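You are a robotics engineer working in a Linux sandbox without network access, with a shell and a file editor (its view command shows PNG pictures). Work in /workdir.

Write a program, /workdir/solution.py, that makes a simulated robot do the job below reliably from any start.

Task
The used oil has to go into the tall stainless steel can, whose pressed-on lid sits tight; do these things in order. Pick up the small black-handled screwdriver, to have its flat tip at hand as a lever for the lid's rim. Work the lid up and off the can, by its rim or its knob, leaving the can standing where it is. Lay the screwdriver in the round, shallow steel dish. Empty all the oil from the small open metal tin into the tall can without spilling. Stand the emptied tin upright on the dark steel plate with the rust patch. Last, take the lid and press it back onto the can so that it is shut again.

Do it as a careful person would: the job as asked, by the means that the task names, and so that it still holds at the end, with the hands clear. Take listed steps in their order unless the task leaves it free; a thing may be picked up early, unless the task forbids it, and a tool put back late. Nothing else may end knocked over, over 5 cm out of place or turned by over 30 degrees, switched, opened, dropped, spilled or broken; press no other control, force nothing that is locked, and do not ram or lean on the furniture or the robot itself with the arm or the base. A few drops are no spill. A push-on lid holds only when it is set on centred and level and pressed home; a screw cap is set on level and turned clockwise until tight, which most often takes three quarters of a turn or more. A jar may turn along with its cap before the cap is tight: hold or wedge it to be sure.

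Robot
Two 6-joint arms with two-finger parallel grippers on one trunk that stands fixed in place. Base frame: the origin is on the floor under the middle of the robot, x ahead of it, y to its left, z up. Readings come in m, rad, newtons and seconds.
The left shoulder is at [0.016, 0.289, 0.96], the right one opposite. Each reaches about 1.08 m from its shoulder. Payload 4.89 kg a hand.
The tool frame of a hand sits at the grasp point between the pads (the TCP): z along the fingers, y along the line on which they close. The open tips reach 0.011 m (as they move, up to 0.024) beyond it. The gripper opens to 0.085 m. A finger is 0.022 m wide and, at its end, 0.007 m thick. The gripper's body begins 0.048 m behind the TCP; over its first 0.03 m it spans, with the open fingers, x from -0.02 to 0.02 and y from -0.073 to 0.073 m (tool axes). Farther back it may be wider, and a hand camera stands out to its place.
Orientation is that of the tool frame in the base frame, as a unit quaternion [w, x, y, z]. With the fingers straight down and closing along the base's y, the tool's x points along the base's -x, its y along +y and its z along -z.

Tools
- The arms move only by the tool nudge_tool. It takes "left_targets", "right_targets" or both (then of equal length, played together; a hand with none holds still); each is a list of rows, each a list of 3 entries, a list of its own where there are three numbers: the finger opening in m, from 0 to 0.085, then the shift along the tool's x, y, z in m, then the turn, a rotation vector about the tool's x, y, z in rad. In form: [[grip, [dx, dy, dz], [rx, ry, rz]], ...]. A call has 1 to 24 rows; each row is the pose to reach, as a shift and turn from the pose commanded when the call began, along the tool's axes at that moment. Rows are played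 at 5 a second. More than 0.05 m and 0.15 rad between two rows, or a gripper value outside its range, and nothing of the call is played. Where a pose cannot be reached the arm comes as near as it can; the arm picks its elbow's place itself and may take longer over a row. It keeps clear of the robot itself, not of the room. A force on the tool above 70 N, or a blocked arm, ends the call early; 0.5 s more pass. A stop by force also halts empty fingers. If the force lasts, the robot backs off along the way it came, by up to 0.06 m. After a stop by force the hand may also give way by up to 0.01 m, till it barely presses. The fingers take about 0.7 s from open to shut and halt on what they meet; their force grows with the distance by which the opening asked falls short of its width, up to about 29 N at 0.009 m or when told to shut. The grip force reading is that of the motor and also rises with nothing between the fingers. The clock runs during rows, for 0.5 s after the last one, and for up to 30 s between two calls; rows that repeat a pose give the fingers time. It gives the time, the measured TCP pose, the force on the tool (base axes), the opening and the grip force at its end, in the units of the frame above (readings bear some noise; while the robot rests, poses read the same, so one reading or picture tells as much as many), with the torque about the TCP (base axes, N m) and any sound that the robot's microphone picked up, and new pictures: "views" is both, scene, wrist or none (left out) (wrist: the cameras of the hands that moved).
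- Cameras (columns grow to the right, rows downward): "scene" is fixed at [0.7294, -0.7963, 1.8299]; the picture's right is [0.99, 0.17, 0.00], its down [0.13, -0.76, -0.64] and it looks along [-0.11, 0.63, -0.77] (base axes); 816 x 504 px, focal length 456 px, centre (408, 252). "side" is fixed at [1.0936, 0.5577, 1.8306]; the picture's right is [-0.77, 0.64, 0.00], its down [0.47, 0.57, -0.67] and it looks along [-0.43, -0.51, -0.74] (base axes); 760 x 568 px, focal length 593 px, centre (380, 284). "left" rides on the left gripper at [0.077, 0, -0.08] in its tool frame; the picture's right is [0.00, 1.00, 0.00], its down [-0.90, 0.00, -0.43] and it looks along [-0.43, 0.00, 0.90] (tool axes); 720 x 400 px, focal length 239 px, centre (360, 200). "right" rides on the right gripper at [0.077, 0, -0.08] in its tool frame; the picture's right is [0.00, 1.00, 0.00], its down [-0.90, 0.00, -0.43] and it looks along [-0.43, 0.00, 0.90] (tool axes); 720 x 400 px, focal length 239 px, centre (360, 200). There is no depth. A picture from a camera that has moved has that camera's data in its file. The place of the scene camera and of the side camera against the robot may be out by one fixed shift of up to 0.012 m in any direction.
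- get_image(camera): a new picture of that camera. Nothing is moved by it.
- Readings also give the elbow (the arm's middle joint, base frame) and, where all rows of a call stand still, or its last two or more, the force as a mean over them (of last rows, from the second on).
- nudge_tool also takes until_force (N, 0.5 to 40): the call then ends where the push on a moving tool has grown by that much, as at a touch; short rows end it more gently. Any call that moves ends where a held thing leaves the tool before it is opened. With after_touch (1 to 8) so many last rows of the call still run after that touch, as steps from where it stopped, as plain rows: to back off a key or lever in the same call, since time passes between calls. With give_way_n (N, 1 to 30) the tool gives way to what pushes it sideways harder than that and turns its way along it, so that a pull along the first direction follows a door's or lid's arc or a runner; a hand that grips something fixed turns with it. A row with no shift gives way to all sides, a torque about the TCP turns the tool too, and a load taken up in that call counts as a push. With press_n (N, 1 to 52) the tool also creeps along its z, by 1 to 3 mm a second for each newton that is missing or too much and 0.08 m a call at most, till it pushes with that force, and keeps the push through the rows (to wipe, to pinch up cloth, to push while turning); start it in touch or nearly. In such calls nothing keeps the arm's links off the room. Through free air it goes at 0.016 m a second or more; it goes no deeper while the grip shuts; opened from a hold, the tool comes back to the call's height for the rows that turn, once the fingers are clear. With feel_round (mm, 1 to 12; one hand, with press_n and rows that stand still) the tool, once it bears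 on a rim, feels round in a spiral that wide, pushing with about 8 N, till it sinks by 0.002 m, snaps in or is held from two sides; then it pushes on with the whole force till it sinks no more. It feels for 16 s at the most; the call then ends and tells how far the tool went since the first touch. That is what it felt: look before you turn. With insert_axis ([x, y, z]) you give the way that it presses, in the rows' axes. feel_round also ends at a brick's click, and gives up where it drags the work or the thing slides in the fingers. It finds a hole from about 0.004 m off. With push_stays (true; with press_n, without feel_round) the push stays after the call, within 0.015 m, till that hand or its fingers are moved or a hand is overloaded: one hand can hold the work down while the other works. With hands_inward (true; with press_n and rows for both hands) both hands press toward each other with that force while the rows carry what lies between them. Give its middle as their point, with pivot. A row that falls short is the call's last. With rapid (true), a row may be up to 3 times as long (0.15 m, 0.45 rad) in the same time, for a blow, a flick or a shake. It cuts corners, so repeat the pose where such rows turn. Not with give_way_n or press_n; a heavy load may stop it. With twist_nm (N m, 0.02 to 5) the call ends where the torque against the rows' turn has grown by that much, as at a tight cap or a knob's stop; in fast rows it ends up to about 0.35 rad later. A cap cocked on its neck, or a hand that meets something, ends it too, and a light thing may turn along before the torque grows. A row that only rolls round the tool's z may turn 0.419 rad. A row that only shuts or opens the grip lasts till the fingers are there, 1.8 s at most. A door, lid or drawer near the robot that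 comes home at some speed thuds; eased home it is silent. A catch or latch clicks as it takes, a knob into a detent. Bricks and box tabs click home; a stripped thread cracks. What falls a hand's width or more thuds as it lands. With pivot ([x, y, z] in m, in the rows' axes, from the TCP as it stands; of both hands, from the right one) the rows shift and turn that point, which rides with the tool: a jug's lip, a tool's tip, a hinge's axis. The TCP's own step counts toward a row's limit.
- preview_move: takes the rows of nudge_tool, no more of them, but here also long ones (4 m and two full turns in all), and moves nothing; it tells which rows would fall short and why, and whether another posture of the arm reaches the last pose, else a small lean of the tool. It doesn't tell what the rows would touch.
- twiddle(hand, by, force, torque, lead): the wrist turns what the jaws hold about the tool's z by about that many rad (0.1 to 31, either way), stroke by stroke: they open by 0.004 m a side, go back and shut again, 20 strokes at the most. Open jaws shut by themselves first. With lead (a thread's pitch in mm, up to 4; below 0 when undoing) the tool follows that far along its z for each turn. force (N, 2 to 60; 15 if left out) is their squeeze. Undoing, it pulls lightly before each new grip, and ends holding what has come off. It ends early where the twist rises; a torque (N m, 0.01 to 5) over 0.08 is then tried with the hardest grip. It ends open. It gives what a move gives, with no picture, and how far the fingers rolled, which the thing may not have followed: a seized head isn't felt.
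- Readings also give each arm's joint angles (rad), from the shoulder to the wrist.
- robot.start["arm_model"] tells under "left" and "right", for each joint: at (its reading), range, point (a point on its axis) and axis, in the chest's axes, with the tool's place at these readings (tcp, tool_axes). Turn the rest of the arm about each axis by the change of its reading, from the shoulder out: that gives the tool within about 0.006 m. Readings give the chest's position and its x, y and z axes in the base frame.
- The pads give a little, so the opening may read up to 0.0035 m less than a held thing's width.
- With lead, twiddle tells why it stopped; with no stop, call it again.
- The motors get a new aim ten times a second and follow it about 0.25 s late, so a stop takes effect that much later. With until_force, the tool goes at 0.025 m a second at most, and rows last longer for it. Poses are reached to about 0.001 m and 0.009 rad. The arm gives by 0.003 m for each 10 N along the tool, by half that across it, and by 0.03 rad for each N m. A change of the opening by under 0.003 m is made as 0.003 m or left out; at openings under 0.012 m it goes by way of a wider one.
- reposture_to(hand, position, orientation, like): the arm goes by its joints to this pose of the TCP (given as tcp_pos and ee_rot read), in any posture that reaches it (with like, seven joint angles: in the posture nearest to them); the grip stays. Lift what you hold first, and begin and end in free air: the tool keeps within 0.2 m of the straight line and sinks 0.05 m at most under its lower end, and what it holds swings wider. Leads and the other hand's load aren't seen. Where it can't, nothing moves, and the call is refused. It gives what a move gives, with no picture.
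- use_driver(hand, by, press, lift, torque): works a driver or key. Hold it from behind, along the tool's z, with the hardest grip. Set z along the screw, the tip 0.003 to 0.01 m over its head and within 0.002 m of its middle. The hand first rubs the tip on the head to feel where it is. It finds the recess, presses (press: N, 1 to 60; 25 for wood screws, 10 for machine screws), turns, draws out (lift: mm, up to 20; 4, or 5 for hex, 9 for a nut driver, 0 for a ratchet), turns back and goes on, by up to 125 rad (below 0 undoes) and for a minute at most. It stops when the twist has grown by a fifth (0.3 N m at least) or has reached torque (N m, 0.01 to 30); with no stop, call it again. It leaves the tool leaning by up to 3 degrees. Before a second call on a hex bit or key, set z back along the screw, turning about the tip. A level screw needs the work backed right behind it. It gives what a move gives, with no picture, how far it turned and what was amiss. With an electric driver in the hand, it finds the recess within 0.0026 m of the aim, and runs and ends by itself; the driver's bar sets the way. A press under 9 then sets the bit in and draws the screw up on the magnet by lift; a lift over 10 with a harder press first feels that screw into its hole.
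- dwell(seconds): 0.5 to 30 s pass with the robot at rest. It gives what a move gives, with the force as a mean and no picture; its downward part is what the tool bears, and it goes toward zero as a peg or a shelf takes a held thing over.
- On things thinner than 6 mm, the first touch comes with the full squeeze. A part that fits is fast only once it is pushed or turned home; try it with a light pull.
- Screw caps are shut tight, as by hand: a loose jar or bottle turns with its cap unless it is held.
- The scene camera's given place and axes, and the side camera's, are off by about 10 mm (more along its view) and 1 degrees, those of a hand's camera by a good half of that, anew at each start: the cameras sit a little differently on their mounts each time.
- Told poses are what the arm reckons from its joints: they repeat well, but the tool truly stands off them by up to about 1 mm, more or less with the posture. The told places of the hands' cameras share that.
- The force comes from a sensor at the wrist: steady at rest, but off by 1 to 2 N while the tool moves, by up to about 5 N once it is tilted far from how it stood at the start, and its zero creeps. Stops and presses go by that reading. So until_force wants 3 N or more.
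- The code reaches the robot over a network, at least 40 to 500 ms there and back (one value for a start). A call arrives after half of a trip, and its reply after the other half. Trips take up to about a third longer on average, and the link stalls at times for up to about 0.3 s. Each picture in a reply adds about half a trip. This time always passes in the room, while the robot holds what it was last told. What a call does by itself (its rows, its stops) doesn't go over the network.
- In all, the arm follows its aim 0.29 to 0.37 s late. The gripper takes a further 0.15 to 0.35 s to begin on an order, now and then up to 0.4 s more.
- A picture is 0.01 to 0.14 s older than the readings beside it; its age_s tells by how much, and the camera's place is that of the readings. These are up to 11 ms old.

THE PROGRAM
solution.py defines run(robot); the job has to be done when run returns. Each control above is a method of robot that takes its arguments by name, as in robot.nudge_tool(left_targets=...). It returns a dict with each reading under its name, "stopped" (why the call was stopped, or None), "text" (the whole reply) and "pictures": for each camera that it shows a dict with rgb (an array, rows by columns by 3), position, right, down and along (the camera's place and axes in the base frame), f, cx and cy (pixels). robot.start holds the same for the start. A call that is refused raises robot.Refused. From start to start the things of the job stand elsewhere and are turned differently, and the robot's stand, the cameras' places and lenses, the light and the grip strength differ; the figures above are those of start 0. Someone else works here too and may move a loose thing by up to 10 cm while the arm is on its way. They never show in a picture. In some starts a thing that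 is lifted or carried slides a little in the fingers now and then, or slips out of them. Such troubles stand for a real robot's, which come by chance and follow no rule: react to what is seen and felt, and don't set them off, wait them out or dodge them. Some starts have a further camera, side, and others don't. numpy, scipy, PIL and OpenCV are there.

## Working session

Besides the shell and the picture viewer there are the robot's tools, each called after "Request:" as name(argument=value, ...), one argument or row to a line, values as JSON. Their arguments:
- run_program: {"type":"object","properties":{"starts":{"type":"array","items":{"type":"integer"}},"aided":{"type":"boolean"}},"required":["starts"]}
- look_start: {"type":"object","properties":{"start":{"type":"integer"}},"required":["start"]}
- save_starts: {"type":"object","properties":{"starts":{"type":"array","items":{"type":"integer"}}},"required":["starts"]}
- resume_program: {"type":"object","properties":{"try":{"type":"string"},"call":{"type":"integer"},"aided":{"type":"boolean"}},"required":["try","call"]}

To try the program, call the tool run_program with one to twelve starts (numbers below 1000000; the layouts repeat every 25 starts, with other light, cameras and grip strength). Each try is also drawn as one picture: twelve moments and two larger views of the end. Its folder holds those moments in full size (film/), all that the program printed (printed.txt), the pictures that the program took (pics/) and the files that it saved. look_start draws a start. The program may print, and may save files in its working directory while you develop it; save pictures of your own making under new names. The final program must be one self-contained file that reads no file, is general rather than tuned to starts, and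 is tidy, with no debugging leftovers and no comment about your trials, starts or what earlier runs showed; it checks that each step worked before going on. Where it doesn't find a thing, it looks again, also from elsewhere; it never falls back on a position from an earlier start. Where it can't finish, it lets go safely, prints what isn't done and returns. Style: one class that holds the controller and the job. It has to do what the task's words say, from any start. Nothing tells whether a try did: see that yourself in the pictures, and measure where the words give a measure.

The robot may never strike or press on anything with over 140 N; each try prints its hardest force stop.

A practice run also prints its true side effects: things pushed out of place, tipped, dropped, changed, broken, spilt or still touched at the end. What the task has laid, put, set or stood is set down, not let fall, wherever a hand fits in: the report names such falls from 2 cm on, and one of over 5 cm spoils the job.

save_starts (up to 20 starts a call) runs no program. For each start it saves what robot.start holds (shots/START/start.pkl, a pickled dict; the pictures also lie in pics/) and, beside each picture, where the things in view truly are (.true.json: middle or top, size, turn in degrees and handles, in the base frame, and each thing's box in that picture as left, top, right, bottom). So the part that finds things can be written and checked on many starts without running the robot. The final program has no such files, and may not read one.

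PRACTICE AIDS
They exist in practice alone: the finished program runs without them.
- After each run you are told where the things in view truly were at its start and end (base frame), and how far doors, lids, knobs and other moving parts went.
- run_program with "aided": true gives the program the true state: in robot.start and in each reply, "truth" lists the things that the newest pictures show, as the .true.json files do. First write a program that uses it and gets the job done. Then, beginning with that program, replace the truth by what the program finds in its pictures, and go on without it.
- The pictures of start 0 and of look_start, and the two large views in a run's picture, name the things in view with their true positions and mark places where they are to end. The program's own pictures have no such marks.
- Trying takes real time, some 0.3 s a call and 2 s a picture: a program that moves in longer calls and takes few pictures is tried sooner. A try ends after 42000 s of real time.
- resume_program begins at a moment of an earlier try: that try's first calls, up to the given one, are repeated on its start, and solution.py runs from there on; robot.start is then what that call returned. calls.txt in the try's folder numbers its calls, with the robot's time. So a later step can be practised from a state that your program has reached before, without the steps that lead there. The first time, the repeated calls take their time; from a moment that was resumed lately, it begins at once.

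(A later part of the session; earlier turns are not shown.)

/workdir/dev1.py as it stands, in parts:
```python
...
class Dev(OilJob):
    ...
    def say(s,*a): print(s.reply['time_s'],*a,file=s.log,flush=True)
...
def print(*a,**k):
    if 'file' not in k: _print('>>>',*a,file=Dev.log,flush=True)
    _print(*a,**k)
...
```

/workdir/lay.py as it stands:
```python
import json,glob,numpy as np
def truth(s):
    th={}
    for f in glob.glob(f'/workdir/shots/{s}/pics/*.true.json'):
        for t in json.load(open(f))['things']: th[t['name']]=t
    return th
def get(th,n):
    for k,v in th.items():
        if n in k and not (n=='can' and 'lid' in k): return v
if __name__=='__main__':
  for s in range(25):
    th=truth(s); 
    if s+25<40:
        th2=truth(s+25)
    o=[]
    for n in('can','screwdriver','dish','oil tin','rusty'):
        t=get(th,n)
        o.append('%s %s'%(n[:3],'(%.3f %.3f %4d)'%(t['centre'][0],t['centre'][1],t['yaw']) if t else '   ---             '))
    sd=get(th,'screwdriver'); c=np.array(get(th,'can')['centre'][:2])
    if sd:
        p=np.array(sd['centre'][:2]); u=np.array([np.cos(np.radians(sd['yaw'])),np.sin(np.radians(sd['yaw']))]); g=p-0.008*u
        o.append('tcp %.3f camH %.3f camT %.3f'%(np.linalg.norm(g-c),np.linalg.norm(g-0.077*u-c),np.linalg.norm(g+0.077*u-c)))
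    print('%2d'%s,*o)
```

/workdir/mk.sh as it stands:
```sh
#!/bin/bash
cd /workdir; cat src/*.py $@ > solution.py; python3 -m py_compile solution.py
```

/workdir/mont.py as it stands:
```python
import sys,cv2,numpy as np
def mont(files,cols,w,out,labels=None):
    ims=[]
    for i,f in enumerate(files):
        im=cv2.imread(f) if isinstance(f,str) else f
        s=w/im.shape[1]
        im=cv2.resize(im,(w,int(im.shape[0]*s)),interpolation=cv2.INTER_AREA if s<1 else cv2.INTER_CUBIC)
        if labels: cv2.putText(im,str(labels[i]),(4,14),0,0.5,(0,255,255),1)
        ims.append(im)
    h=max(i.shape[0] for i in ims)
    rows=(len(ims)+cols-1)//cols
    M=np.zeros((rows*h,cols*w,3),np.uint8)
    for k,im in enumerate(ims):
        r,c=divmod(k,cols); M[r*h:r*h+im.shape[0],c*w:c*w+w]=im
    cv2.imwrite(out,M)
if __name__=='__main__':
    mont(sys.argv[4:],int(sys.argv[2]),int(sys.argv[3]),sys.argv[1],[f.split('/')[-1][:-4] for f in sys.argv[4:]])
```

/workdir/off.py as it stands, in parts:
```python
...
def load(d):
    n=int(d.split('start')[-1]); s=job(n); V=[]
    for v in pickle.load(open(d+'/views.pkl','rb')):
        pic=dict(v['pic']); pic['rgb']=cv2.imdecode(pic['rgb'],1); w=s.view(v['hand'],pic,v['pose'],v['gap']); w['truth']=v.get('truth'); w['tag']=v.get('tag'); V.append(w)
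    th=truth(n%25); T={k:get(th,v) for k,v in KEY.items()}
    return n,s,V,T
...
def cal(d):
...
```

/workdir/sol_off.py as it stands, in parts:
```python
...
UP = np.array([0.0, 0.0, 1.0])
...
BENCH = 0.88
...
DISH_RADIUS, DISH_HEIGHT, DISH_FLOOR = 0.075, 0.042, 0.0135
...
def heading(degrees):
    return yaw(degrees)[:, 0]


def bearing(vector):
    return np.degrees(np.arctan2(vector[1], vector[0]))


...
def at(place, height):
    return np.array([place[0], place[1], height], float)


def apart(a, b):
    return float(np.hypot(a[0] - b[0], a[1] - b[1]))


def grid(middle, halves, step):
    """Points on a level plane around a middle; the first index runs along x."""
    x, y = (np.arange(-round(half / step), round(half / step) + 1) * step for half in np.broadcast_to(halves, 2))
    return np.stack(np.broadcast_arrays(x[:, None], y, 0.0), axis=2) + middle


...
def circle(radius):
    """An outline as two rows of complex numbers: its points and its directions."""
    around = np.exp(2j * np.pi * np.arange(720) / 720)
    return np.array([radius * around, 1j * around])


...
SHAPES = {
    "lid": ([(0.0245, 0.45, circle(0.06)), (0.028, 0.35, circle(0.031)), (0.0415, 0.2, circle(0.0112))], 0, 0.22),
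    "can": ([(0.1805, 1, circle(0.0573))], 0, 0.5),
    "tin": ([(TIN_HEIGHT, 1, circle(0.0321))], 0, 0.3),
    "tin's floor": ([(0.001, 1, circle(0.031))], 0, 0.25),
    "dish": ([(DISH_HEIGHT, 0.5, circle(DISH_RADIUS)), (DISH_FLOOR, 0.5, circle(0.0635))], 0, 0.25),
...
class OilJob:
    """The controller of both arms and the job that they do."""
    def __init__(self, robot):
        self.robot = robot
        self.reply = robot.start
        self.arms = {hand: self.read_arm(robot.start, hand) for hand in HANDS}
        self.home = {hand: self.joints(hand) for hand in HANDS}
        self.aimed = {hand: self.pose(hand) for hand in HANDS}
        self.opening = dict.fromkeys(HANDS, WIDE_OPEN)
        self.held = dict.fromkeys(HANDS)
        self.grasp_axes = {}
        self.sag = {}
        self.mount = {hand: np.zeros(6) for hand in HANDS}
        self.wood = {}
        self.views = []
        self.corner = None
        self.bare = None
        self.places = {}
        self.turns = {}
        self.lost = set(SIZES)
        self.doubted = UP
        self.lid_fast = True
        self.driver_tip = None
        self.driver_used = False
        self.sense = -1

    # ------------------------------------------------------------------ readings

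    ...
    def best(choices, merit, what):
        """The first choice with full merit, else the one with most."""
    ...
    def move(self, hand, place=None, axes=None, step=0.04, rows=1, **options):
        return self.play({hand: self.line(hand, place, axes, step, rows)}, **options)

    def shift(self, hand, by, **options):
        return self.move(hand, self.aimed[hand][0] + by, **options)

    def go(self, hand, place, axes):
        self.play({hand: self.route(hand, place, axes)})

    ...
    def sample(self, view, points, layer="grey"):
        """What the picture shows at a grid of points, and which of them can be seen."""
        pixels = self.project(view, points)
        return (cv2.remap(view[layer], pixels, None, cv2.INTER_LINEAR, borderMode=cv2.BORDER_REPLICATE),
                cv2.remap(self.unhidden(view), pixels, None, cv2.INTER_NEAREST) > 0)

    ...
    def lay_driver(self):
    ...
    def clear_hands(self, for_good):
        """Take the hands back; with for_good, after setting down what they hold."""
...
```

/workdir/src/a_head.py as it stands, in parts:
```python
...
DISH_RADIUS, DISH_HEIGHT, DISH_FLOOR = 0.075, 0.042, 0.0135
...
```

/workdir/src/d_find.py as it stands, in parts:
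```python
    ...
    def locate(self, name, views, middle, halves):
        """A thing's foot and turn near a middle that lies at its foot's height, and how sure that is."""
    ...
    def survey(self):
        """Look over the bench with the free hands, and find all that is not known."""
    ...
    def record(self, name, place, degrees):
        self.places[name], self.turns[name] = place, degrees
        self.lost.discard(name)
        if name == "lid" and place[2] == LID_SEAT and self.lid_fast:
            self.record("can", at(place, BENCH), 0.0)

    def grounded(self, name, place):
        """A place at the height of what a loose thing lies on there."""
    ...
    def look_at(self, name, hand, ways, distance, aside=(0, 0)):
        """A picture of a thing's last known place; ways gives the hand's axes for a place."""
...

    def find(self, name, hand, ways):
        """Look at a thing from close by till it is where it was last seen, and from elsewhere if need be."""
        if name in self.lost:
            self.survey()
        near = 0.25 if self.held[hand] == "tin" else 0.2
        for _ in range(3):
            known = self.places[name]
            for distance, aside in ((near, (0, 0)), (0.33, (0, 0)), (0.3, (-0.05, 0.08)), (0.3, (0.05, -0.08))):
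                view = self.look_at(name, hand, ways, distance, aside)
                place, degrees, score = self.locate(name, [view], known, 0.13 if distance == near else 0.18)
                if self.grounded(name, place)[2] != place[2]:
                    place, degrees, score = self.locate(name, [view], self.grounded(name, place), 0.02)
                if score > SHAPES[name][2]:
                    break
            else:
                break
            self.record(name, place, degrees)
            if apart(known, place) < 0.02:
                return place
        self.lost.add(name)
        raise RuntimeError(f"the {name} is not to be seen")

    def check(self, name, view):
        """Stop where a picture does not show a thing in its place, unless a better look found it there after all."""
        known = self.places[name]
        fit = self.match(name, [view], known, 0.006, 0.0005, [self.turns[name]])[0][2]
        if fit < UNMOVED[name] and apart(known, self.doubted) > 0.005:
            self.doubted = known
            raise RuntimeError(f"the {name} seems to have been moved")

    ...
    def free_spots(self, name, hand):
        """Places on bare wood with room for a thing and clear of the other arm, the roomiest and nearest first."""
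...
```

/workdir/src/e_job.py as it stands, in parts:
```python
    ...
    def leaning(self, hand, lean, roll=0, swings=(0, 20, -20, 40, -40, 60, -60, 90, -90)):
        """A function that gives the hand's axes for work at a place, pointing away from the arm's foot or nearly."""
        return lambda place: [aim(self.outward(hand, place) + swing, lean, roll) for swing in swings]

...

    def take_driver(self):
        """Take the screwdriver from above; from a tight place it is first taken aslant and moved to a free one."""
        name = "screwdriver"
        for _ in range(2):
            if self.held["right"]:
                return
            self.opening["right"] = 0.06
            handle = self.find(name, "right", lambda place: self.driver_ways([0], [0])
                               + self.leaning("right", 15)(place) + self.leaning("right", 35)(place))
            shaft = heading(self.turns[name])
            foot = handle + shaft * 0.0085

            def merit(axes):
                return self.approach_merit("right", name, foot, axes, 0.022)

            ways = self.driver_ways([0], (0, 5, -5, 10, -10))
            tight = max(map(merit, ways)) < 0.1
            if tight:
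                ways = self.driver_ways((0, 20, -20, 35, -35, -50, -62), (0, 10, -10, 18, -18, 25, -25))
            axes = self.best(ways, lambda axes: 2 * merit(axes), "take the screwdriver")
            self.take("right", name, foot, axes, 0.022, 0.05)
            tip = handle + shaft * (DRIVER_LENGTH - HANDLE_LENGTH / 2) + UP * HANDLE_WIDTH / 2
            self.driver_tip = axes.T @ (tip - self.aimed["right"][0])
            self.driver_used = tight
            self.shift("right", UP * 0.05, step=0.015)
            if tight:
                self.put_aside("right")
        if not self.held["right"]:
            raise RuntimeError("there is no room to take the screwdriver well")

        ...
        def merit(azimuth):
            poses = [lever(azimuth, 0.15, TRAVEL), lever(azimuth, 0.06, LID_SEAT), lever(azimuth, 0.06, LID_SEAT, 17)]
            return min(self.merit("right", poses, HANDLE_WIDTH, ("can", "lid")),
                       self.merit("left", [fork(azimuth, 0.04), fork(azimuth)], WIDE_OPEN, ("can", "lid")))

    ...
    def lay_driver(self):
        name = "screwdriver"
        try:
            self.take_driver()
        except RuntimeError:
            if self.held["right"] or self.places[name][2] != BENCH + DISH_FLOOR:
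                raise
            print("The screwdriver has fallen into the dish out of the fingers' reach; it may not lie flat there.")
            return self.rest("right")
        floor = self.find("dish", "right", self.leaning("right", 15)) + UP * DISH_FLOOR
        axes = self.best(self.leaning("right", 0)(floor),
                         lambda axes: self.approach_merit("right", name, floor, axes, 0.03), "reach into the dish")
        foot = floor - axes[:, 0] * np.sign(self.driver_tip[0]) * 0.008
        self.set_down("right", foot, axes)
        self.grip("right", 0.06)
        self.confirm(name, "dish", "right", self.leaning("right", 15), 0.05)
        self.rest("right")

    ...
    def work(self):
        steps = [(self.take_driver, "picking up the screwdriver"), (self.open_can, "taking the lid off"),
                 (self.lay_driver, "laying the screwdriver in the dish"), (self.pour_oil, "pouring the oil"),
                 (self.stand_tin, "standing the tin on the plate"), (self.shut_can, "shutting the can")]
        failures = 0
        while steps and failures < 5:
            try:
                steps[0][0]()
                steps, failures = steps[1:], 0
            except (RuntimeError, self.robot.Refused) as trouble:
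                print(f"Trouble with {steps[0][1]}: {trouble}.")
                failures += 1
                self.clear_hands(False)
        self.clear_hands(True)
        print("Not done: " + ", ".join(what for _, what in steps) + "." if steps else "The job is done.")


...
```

View /workdir/v/a.png

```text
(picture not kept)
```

```bash
cd /workdir; grep -A14 '^831.6   ERR' runs/046_start63/log.txt | cut -c1-250; grep -E '^(7[5-9]|8)[0-9.]* see' runs/046_start63/log.txt | tail -5
cat > st.py <<'E'
from off import *
def standing(self, views, middle):
    points = grid(at(middle, BENCH), 0.13, 0.001)
    layers = []
    for view, height in itertools.product(views, (0.02, 0.03, 0.042)):
        flat, seen = self.sample(view, points + UP * height)
        dark = cv2.morphologyEx(cv2.GaussianBlur(np.log(flat + 10), (0, 0), 2), cv2.MORPH_BLACKHAT, cv2.getStructuringElement(cv2.MORPH_ELLIPSE, (25, 25)))
        layers.append(np.where(seen, dark, np.inf))
    scores = np.where(np.isfinite(layers).mean(axis=0) > 0.7, np.min(layers, axis=0), 0)
    return points[np.unravel_index(scores.argmax(), scores.shape)], scores.max()
for d,ii,mid in (('046_start63',range(31,35),None),('046_start64',range(16,20),None),('046_start65',range(18,22),None),('046_start65',range(32,36),None),('046_start63',range(45,49),None),('046_start63',range(59,64),None)):
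    n,s,V,T=cal('runs/'+d); vs=[V[i] for i in ii]; mid=vs[0]['tag'][1]
    p,sc=standing(s,vs,mid); print(d,ii,mid,p,round(sc,2),vs[0]['truth']['screwdriver']['centre'])
E
python3 st.py; ls runs/040_start44; grep -nE 'see|>>>' runs/040_start44/log.txt | grep -A7 slipped | head -12 | cut -c1-140
```

```text
831.6   ERR the right hand did not get where it was sent {'right': (array([0.764, 0.117, 1.066]), array([0.754, 0.064, 1.101]), array([0.56, 0.81, 0.64, 1.68, 1.96, 0.83]))}
831.6 time_s: 831.6
left_tcp_pos: [0.4797, 0.4195, 1.2199]
left_ee_rot: [0.172, 0.001, 0.985, 0.001]
left_ft_force: [0.8, 0.0, 0.7]
left_wrist_torque: [-0.02, 0.16, 0.04]
left_finger_gap: 0.0851
left_grip_force: 0.0
left_joint angles: [-0.407, -0.415, 0.0, 1.813, 1.719, 1.436, -0.387]
left_elbow: [-0.0949, 0.3461, 1.3489]
right_tcp_pos: [0.7543, 0.0637, 1.1014]
right_ee_rot: [0.207, 0.154, 0.963, -0.078]
right_ft_force: [1.2, 0.0, -0.2]
right_wrist_torque: [0.01, 0.15, -0.07]
right_finger_gap: 0.0605
794.6 see 89 screwdriver [0.9095 0.0005 0.88  ] 87.0 score 0.06 err [203.3 347.5] 54
818.0 see 90 screwdriver [ 0.929  -0.0486  0.88  ] 180.0 score 0.00 err [222.8 298.4] 147
823.3 see 91 screwdriver [ 0.9096 -0.0006  0.88  ] 87.0 score 0.06 err [203.4 346.4] 54
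842.7 see 92 screwdriver [ 0.9294 -0.0483  0.88  ] 180.0 score 0.00 err [223.3 298.7] 147
847.8 see 93 screwdriver [0.909  0.0019 0.88  ] 85.0 score 0.06 err [202.9 348.9] 52
046_start63 range(31, 35) [ 0.6968 -0.3426  0.88  ] [ 0.7198 -0.3386  0.88  ] 0.68 [0.72, -0.338, 0.934]
046_start64 range(16, 20) [ 0.7583 -0.4332  0.88  ] [ 0.7633 -0.4302  0.88  ] 0.77 [0.763, -0.428, 0.934]
046_start65 range(18, 22) [ 0.7276 -0.5336  0.88  ] [ 0.6596 -0.5516  0.88  ] 0.46 [0.273, -0.406, 0.007]
046_start65 range(32, 36) [ 0.6607 -0.5632  0.88  ] [ 0.6667 -0.5692  0.88  ] 0.37 [0.273, -0.406, 0.007]
046_start63 range(45, 49) [ 0.6494 -0.6321  0.88  ] [ 0.5974 -0.6891  0.88  ] 0.08 [0.72, -0.338, 0.934]
046_start63 range(59, 64) [ 0.7423 -0.3497  0.8935] [ 0.7213 -0.3397  0.88  ] 0.82 [0.72, -0.338, 0.934]
calls.txt
film
film.png
log.txt
mount.pkl
pics
printed.txt
solution.py
views.pkl
47:>>> Trouble with laying the screwdriver in the dish: the screwdriver slipped out of the right hand.
48:171.6 see 14 screwdriver [ 0.7167 -0.3279  0.88  ] 240.0 score 0.08 err [-17.7  29.3] 19
49:177.6 see 15 screwdriver [ 0.7107 -0.3865  0.88  ] 107.0 score 0.12 err [-23.8 -29.4] -114
50:183.8 see 16 screwdriver [ 0.7276 -0.3795  0.88  ] 291.0 score 0.29 err [ -6.9 -22.3] 70
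51:183.8 see 16 screwdriver [ 0.7244 -0.3731  0.8935] 292.0 score 0.25 err [-10.1 -15.9] 71
52:192.1 see 17 screwdriver [ 0.7359 -0.3076  0.8935] 31.0 score 0.07 err [ 1.4 49.6] 170
53:192.1 see 17 screwdriver [ 0.74   -0.3052  0.88  ] 218.0 score 0.06 err [ 5.6 52. ] -3
54:199.2 see 18 screwdriver [ 0.7239 -0.4037  0.8935] 128.0 score 0.06 err [-10.6 -46.5] -93
--
86:>>> Trouble with standing the tin on the plate: the tin slipped out of the left hand.
87:326.5 see 27 tin [0.7227 0.591  0.88  ] 0.0 score 0.68 err [2.7 2. ] 
88:326.5 see 27 tin [0.7196 0.5889 0.89  ] 0.0 score 0.78 err [-0.4 -0.1] 
```

```bash
cd /workdir; cp -r src src_bak_046; python3 - <<'E'
p='src/d_find.py'; s=open(p).read()
old=s[s.index('    def find(self'):s.index('    def check(self')]
new='''    def find(self, name, hand, ways, may_stand=True):
        """Look at a thing from close by till it is where it was last seen, and from elsewhere if need be."""
        if name in self.lost:
            self.survey()
        near, first, views = 0.25 if self.held[hand] == "tin" else 0.2, self.places[name], []
        for _ in range(3):
            known = self.places[name]
            for distance, aside in ((near, (0, 0)), (0.33, (0, 0)), (0.3, (-0.05, 0.08)), (0.3, (0.05, -0.08))):
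                views.append(self.look_at(name, hand, ways, distance, aside))
                place, degrees, score = self.locate(name, views[-1:], known, 0.13 if distance == near else 0.18)
                if self.grounded(name, place)[2] != place[2]:
                    place, degrees, score = self.locate(name, views[-1:], self.grounded(name, place), 0.02)
                if score > SHAPES[name][2]:
                    break
            else:
                break
            self.record(name, place, degrees)
            if apart(known, place) < 0.02:
                return place
        foot = self.standing_driver(views, first) if name == "screwdriver" and may_stand else None
        if foot is not None:
            self.topple_driver(foot)
            return self.find(name, hand, ways, False)
        self.lost.add(name)
        raise RuntimeError(f"the {name} is not to be seen")

    def standing_driver(self, views, middle):
        """Where all views show a lone dark post, as of the screwdriver on end after a fall; None if nowhere."""
        points, layers = grid(at(middle, BENCH), 0.13, 0.001), []
        disc = cv2.getStructuringElement(cv2.MORPH_ELLIPSE, (25, 25))
        for view, height in itertools.product(views, (0.02, 0.03, 0.042)):
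            flat, seen = self.sample(view, points + UP * height)
            dark = cv2.morphologyEx(cv2.GaussianBlur(np.log(flat + 10), (0, 0), 2), cv2.MORPH_BLACKHAT, disc)
            layers.append(np.where(seen, dark, np.inf))
        post = np.where(np.isfinite(layers).mean(axis=0) > 0.7, np.min(layers, axis=0), 0)
        post = post - cv2.dilate(post, cv2.circle(np.zeros_like(disc), (12, 12), 12, 1))
        return points[np.unravel_index(post.argmax(), post.shape)] if post.max() > 0.35 else None

'''
s=s.replace(old,new); open(p,'w').write(s)
p='src/e_job.py'; s=open(p).read()
s=s.replace('''    def take_driver(self):''','''    def topple_driver(self, foot):
        """Tip the standing screwdriver over with the shut fingers, toward the dish's middle or a free spot."""
        goals = self.free_spots("screwdriver", "right") if apart(foot, self.places["dish"]) > DISH_RADIUS else []
        goal = min(goals or [self.places["dish"]], key=lambda spot: abs(apart(spot, foot) - 0.08))
        stroke = heading(bearing(goal - foot)) * 0.03
        begin, end = (foot + UP * 0.082 + stroke * sign for sign in (-1, 1))
        axes = self.best(self.leaning("right", 0)(foot) + self.leaning("right", 25)(foot), lambda axes: self.merit(
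            "right", [(begin, axes), (end, axes)], 0.0, ("screwdriver",)), "tip the screwdriver over")
        self.opening["right"] = 0.0
        self.go("right", begin, axes)
        self.move("right", end, step=0.005, until_force=7)
        self.shift("right", UP * 0.05)
        self.opening["right"], self.places["screwdriver"] = 0.06, self.grounded("screwdriver", foot + stroke)

    def take_driver(self):''')
open(p,'w').write(s)
E
cat > st.py <<'E'
from off import *
import inspect,textwrap
code=textwrap.dedent(inspect.getsource(OilJob.standing_driver)).replace(' if post.max() > 0.35 else None',', post.max()'); exec(code)
for d,ii in (('046_start63',range(31,35)),('046_start64',range(16,20)),('040_start44',range(14,21)),('046_start65',range(18,22)),('046_start65',range(32,36)),('046_start63',range(45,49)),('046_start63',range(59,64)),('046_start63',range(90,92))):
    n,s,V,T=cal('runs/'+d); vs=[V[i] for i in ii]; mid=vs[0]['tag'][1]
    p,sc=standing_driver(s,vs,mid); print(d,ii,mid,p,round(sc,2),vs[0]['truth']['screwdriver']['centre'])
E
python3 st.py; awk 'length>120' src/*.py; grep -n '175.1\|178\.\|17[0-9]\.' runs/046_start64/calls.txt; grep -n ' 48[0-9]\.' runs/046_start63/calls.txt
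```

```text
046_start63 range(31, 35) [ 0.6968 -0.3426  0.88  ] [ 0.7218 -0.3386  0.88  ] 0.62 [0.72, -0.338, 0.934]
046_start64 range(16, 20) [ 0.7583 -0.4332  0.88  ] [ 0.7633 -0.4292  0.88  ] 0.73 [0.763, -0.428, 0.934]
040_start44 range(14, 21) [ 0.779  -0.3626  0.88  ] [ 0.723  -0.3676  0.88  ] 0.33 [0.722, -0.368, 0.934]
046_start65 range(18, 22) [ 0.7276 -0.5336  0.88  ] [ 0.7706 -0.4896  0.88  ] 0.19 [0.273, -0.406, 0.007]
046_start65 range(32, 36) [ 0.6607 -0.5632  0.88  ] [ 0.7807 -0.5652  0.88  ] 0.08 [0.273, -0.406, 0.007]
046_start63 range(45, 49) [ 0.6494 -0.6321  0.88  ] [ 0.5984 -0.6961  0.88  ] 0.07 [0.72, -0.338, 0.934]
046_start63 range(59, 64) [ 0.7423 -0.3497  0.8935] [ 0.7203 -0.3387  0.88  ] 0.77 [0.72, -0.338, 0.934]
046_start63 range(90, 92) [ 0.9074 -0.029   0.88  ] [ 0.7834 -0.036   0.88  ] 0.05 [0.72, -0.338, 0.934]
73:73 170.0 s nudge_tool
74:74 172.8 s nudge_tool
75:75 175.1 s dwell
76:76 175.4 s get_image
77:77 178.1 s nudge_tool
78:78 179.3 s nudge_tool
200:200 480.6 s nudge_tool
201:201 482.8 s dwell
202:202 483.1 s get_image
203:203 485.7 s nudge_tool
204:204 486.9 s nudge_tool
```

```bash
cd /workdir; python3 - <<'E'
p='src/d_find.py'; s=open(p).read()
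s=s.replace("> 0.7, np.min(layers, axis=0), 0)","> 0.7, np.sort(layers, axis=0)[len(layers) // 6], 0)")
open(p,'w').write(s)
E
python3 st.py; awk 'length>120' src/*.py
```

```text
046_start63 range(31, 35) [ 0.6968 -0.3426  0.88  ] [ 0.7228 -0.3386  0.88  ] 0.66 [0.72, -0.338, 0.934]
046_start64 range(16, 20) [ 0.7583 -0.4332  0.88  ] [ 0.7643 -0.4272  0.88  ] 0.73 [0.763, -0.428, 0.934]
040_start44 range(14, 21) [ 0.779  -0.3626  0.88  ] [ 0.725  -0.3696  0.88  ] 0.37 [0.722, -0.368, 0.934]
046_start65 range(18, 22) [ 0.7276 -0.5336  0.88  ] [ 0.7826 -0.5656  0.88  ] 0.16 [0.273, -0.406, 0.007]
046_start65 range(32, 36) [ 0.6607 -0.5632  0.88  ] [ 0.5857 -0.5102  0.88  ] 0.1 [0.273, -0.406, 0.007]
046_start63 range(45, 49) [ 0.6494 -0.6321  0.88  ] [ 0.5984 -0.6901  0.88  ] 0.08 [0.72, -0.338, 0.934]
046_start63 range(59, 64) [ 0.7423 -0.3497  0.8935] [ 0.7213 -0.3387  0.88  ] 0.78 [0.72, -0.338, 0.934]
046_start63 range(90, 92) [ 0.9074 -0.029   0.88  ] [ 0.8334 -0.123   0.88  ] 0.07 [0.72, -0.338, 0.934]
```

```bash
cd /workdir; sed -i 's/if post.max() > 0.35 else None/if post.max() > 0.26 else None/' src/d_find.py; sed -i 's/ > 0.35 else None/ > 0.26 else None/' st.py
python3 - <<'E'
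import pickle
s=pickle.load(open('/workdir/shots/14/start.pkl','rb'))
keep={k:s[k] for k in ('arm_model','chest axes','chest position','left_joint angles','right_joint angles')}
import numpy as np
def plain(x):
    if isinstance(x,dict): return {k:plain(v) for k,v in x.items()}
    if isinstance(x,(list,tuple,np.ndarray)): return [plain(v) for v in x]
    return x.item() if isinstance(x,np.generic) else x
open('/workdir/dev4.py','w').write('KEEP=%r\n'%plain(keep)+'''
def run(robot):
    import types
    class R:
        def __getattr__(s,k): return getattr(robot,k)
    r=R(); r.start={**robot.start,**KEEP}; s=Dev(r); s.reply={**r.start,**robot.start}
    try:
        s.opening['right']=0.06; s.survey(); s.places['screwdriver']=s.places['dish'].copy()
        for i in range(4):
            try: s.lay_driver(); break
            except RuntimeError as e: print('lay',e); s.clear_hands(False)
        t=s.tr['screwdriver']; s.say('DROP end',(np.array(t['centre'])-s.places['dish']).round(3),t.get('foot_top_z'))
    finally: pickle.dump(s.dump,open('views.pkl','wb')); pickle.dump((s.mount,s.wood),open('mount.pkl','wb'))
''')
E
./mk.sh dev1.py dev4.py
```

```text
(no output)
```

Request:
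resume_program(
  try="046_start64",
  call=78,
  aided=true,
)

```text
start 64: the program ran to its end; ended at 273 s after 44 calls; force stops 0; side effects: small driver was dropped, not set down; picture: runs/047_start64/film.png
truly, at the start (base frame, m): small screwdriver middle [0.719, -0.207, 0.886], turned 96.0 degrees; stainless rag can middle [0.884, 0.038, 0.971], turned 175.0 degrees; steel parts dish middle [0.757, -0.433, 0.901], turned 139.0 degrees; open oil tin middle [0.72, 0.074, 0.901], turned 96.0 degrees; rusty steel plate middle [0.811, 0.405, 0.885], turned -41.0 degrees; rag can lid middle [0.884, 0.038, 1.064], turned 175.0 degrees
truly, at the end (base frame, m): small screwdriver middle [0.764, -0.428, 0.934], turned -15.0 degrees; stainless rag can middle [0.884, 0.038, 0.971], turned 175.0 degrees; steel parts dish middle [0.757, -0.433, 0.901], turned 139.0 degrees; open oil tin middle [0.72, 0.074, 0.901], turned 96.0 degrees; rusty steel plate middle [0.811, 0.405, 0.885], turned -41.0 degrees; rag can lid middle [0.884, 0.038, 1.064], turned 175.0 degrees
truly, parts that move: vice jaw slides from -36 (shut) to 70 (open) mm: -0.4 at the start, -0.4 to -0.4 on the way, -0.4 at the end; lamp lower arm turns from -10 (shut) to 14 (open) degrees: -0 at the start, -0 to -0 on the way, -0 at the end
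The screwdriver has fallen into the dish out of the fingers' reach; it may not lie flat there.
```

```bash
cd /workdir; cat runs/047_start64/log.txt | cut -c1-200 | head -40; tail -16 runs/047_start64/calls.txt
```

```text
214.3 see 9 lid [0.8843 0.0372 1.042 ] 0.0 score 0.27 err [ 0.3 -0.8] 
214.3 see 9 tin [0.7198 0.0733 0.88  ] 0.0 score 0.66 err [-0.2 -0.7] 
214.3 see 9 dish [ 0.757  -0.4323  0.88  ] 0.0 score 0.50 err [-0.   0.7] 
214.3 see 9 plate [0.8083 0.4016 0.88  ] 139.0 score 0.40 err [-2.7 -3.4] 
214.3 see 9 screwdriver [ 0.7312 -0.5042  0.88  ] 131.0 score 0.06 err [-15.9 -80.5] 146
234.2 see 10 screwdriver [ 0.8077 -0.482   0.88  ] 223.0 score 0.06 err [ 60.6 -58.3] -122
240.0 see 11 screwdriver [ 0.7791 -0.4985  0.88  ] 22.0 score 0.05 err [ 32.1 -74.8] 37
245.8 see 12 screwdriver [ 0.7938 -0.3746  0.88  ] 146.0 score 0.05 err [46.7 49.1] 161
252.2 see 13 screwdriver [ 0.7527 -0.414   0.88  ] 125.0 score 0.29 err [5.7 9.8] 140
252.2 see 13 screwdriver [ 0.7577 -0.421   0.8935] 125.0 score 0.26 err [10.6  2.7] 140
262.1     Fz right -0.2
>>> The screwdriver has fallen into the dish out of the fingers' reach; it may not lie flat there.
272.9 DROP end [0.007 0.004 0.054] [0.894, 0.975]
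107 238.7 s nudge_tool
108 240.0 s dwell
109 240.3 s get_image
110 244.5 s nudge_tool
111 245.8 s dwell
112 246.1 s get_image
113 250.8 s nudge_tool
114 252.2 s dwell
115 252.6 s get_image
116 257.8 s nudge_tool
117 260.8 s nudge_tool
118 262.1 s dwell
119 263.8 s nudge_tool
120 265.6 s nudge_tool
121 271.4 s nudge_tool
122 272.9 s nudge_tool
```

```bash
cd /workdir; python3 - <<'E'
p='src/d_find.py'; s=open(p).read()
old=s[s.index('    def find(self'):s.index('    def standing_driver(self')]
new='''    def find(self, name, hand, ways):
        """Look at a thing from close by till it is where it was last seen, and from elsewhere if need be."""
        if name in self.lost:
            self.survey()
        near, views = 0.25 if self.held[hand] == "tin" else 0.2, []
        for _ in range(4):
            known = self.places[name]
            for distance, aside in ((near, (0, 0)), (0.33, (0, 0)), (0.3, (-0.05, 0.08)), (0.3, (0.05, -0.08))):
                views.append(self.look_at(name, hand, ways, distance, aside))
                place, degrees, score = self.locate(name, views[-1:], known, 0.13 if distance == near else 0.18)
                if self.grounded(name, place)[2] != place[2]:
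                    place, degrees, score = self.locate(name, views[-1:], self.grounded(name, place), 0.02)
                if score > SHAPES[name][2]:
                    break
            post = self.standing_driver(views, known) if name == "screwdriver" and len(views) > 2 else None
            if post is not None:
                self.topple_driver(post)
                views = []
            elif score <= SHAPES[name][2]:
                break
            else:
                self.record(name, place, degrees)
                if apart(known, place) < 0.02:
                    return place
        self.lost.add(name)
        raise RuntimeError(f"the {name} is not to be seen")

'''
s=s.replace(old,new); open(p,'w').write(s)
p='src/e_job.py'; s=open(p).read()
s=s.replace('''            if self.held["right"] or self.places[name][2] != BENCH + DISH_FLOOR:''','''            if self.held["right"] or self.places[name][2] != BENCH + DISH_FLOOR or self.failures < 3:''')
s=s.replace('''        failures = 0
        while steps and failures < 5:''','''        while steps and self.failures < 5:''').replace("steps, failures = steps[1:], 0","steps, self.failures = steps[1:], 0").replace("                failures += 1","                self.failures += 1")
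open(p,'w').write(s)
p='src/a_head.py'; s=open(p).read()
s=s.replace("        self.sense = -1\n","        self.sense = -1\n        self.failures = 0\n"); open(p,'w').write(s)
E
grep -n failures src/*.py; ./mk.sh dev1.py dev4.py
```

```text
src/e_job.py:246:            if self.held["right"] or self.places[name][2] != BENCH + DISH_FLOOR or self.failures < 3:
src/e_job.py:378:        while steps and self.failures < 5:
src/e_job.py:381:                steps, self.failures = steps[1:], 0
src/e_job.py:384:                self.failures += 1
```

Request:
resume_program(
  try="046_start64",
  call=78,
  aided=true,
)

```text
start 64: the program ran to its end; ended at 340 s after 66 calls; force stops 0; side effects: small driver was dropped, not set down; picture: runs/048_start64/film.png
truly, at the start (base frame, m): small screwdriver middle [0.719, -0.207, 0.886], turned 96.0 degrees; stainless rag can middle [0.884, 0.038, 0.971], turned 175.0 degrees; steel parts dish middle [0.757, -0.433, 0.901], turned 139.0 degrees; open oil tin middle [0.72, 0.074, 0.901], turned 96.0 degrees; rusty steel plate middle [0.811, 0.405, 0.885], turned -41.0 degrees; rag can lid middle [0.884, 0.038, 1.064], turned 175.0 degrees
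truly, at the end (base frame, m): small screwdriver middle [0.756, -0.434, 0.901], turned -2.0 degrees; stainless rag can middle [0.884, 0.038, 0.971], turned 175.0 degrees; steel parts dish middle [0.757, -0.433, 0.901], turned 139.0 degrees; open oil tin middle [0.72, 0.074, 0.901], turned 96.0 degrees; rusty steel plate middle [0.811, 0.405, 0.885], turned -41.0 degrees; rag can lid middle [0.884, 0.038, 1.064], turned 175.0 degrees
truly, parts that move: vice jaw slides from -36 (shut) to 70 (open) mm: -0.4 at the start, -0.4 to -0.4 on the way, -0.4 at the end; vice tommy bar slides from 0 (shut) to 132 (open) mm: -0 at the start, -0 to -0 on the way, -0 at the end
```

```bash
cd /workdir; cat runs/048_start64/log.txt | cut -c1-200 | tail -n +6 | head -40
```

```text
235.2 see 10 screwdriver [ 0.8229 -0.4588  0.88  ] 70.0 score 0.07 err [ 75.8 -35.1] 85
241.0 see 11 screwdriver [ 0.7799 -0.4979  0.88  ] 22.0 score 0.05 err [ 32.8 -74.2] 37
247.0 see 12 screwdriver [ 0.7935 -0.3743  0.88  ] 146.0 score 0.06 err [46.4 49.5] 161
253.7 see 13 screwdriver [ 0.7517 -0.4132  0.88  ] 124.0 score 0.32 err [ 4.7 10.5] 139
253.7 see 13 screwdriver [ 0.7571 -0.4209  0.8935] 124.0 score 0.29 err [10.1  2.8] 139
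278.4 see 14 screwdriver [ 0.7383 -0.4416  0.8935] 211.0 score 0.63 err [-3.2 -0.1] -4
301.6     Fz right 0.1
303.3 took screwdriver [ 0.7317 -0.4456  0.9186] 0.0128 F0 0.1
314.4 see 15 dish [ 0.7582 -0.4333  0.88  ] 0.0 score 0.54 err [ 1.2 -0.3] 
323.3 let go screwdriver [ 0.7502 -0.4331  0.8935] dz -0.1 [-0.2  0.1  0. ]
333.8 check 16 dish 0.63 off 0.17 0.03
333.8 see 16 screwdriver [ 0.7402 -0.4335  0.8935] -2.0 score 0.53 err [ 0.7 -0.1] 0
340.1 DROP end [-0.002 -0.001  0.021] [0.894, 0.907]
```

```bash
cd /workdir; python3 - <<'E'
import pickle,re,numpy as np
s=pickle.load(open('/workdir/shots/13/start.pkl','rb'))
keep={k:s[k] for k in ('arm_model','chest axes','chest position','left_joint angles','right_joint angles')}
def plain(x):
    if isinstance(x,dict): return {k:plain(v) for k,v in x.items()}
    if isinstance(x,(list,tuple,np.ndarray)): return [plain(v) for v in x]
    return x.item() if isinstance(x,np.generic) else x
t=open('dev4.py').read().split('\n',1)[1]; open('dev4.py','w').write('KEEP=%r\n'%plain(keep)+t)
E
./mk.sh dev1.py dev4.py
```

```text
(no output)
```

Request:
resume_program(
  try="046_start63",
  call=204,
  aided=true,
)

```text
start 63: the program ran to its end; ended at 613 s after 62 calls; force stops 0; side effects: small driver was dropped, not set down; picture: runs/049_start63/film.png
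truly, at the start (base frame, m): small screwdriver middle [0.698, -0.159, 0.886], turned -95.0 degrees; stainless rag can middle [0.774, -0.01, 0.971], turned -78.0 degrees; steel parts dish middle [0.693, -0.343, 0.901], turned -156.0 degrees; open oil tin middle [0.647, 0.195, 0.901], turned 64.0 degrees; rusty steel plate middle [0.703, 0.503, 0.885], turned 49.0 degrees; rag can lid middle [0.774, -0.01, 1.064], turned -78.0 degrees
truly, at the end (base frame, m): small screwdriver middle [0.696, -0.342, 0.9], turned -173.0 degrees; stainless rag can middle [0.774, -0.01, 0.971], turned -78.0 degrees; steel parts dish middle [0.693, -0.343, 0.901], turned -156.0 degrees; open oil tin middle [0.647, 0.195, 0.901], turned 64.0 degrees; rusty steel plate middle [0.703, 0.503, 0.885], turned 49.0 degrees; rag can lid middle [0.774, -0.01, 1.064], turned -78.0 degrees; aluminium workpiece middle [0.58, -0.715, 1.023], turned -90.0 degrees; vice jaw middle [0.568, -0.713, 0.955], slid to -0.0004 (shut -0.036, open 0.07); vice handle middle [0.474, -0.712, 0.933], turned to -39.4 degrees (shut 0.0, open 360.0); vice tommy bar middle [0.471, -0.67, 0.882], slid to -0.0 (shut 0.0, open 0.132)
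truly, parts that move: vice jaw slides from -36 (shut) to 70 (open) mm: -0.4 at the start, -0.4 to -0.4 on the way, -0.4 at the end; vice handle turns from 0 (shut) to 360 (open) degrees: -39.4 at the start, -39.4 to -39.4 on the way, -39.4 at the end; vice tommy bar slides from 0 (shut) to 132 (open) mm: -0 at the start, -0 to -0 on the way, -0 at the end; lamp lower arm turns from -10 (shut) to 14 (open) degrees: -0 at the start, -0 to -0 on the way, -0 at the end
```

```bash
cd /workdir; cat runs/049_start63/log.txt | cut -c1-200 | tail -n +6 | head -40
```

```text
541.8 see 10 screwdriver [ 0.6248 -0.3485  0.88  ] 93.0 score 0.05 err [-81.4  -1.5] 60
547.3 see 11 screwdriver [ 0.6535 -0.2866  0.88  ] 38.0 score 0.10 err [-52.7  60.3] 5
552.8 see 12 screwdriver [ 0.6529 -0.4035  0.88  ] 121.0 score 0.05 err [-53.2 -56.5] 88
558.9 see 13 screwdriver [ 0.7657 -0.3534  0.88  ] 264.0 score 0.03 err [59.5 -6.4] -129
573.0 see 14 screwdriver [ 0.6954 -0.3407  0.8935] 185.0 score 0.50 err [ 1.  -0.1] 0
580.2     Fz right 0.3
581.9 took screwdriver [ 0.6863 -0.3412  0.919 ] 0.0128 F0 0.3
588.5 see 15 dish [ 0.6955 -0.3428  0.88  ] 0.0 score 0.57 err [2.5 0.2] 
597.2 let go screwdriver [ 0.7034 -0.3418  0.8935] dz 0.4 [-0.1  0.5  0.5]
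607.4 check 16 dish 0.62 off 0.18 0.03
607.4 see 16 screwdriver [ 0.7156 -0.3404  0.8935] 186.0 score 0.30 err [ 3.3 -0.4] -1
613.2 DROP end [0.001 0.001 0.02 ] [0.894, 0.907]
```

```bash
cd /workdir; ./mk.sh; awk 'length>120' solution.py; wc -l solution.py; grep -c 'class ' solution.py; grep -nE 'open\(|pickle|truth' solution.py; cp solution.py final_050.py
```

```text
1140 solution.py
1
```

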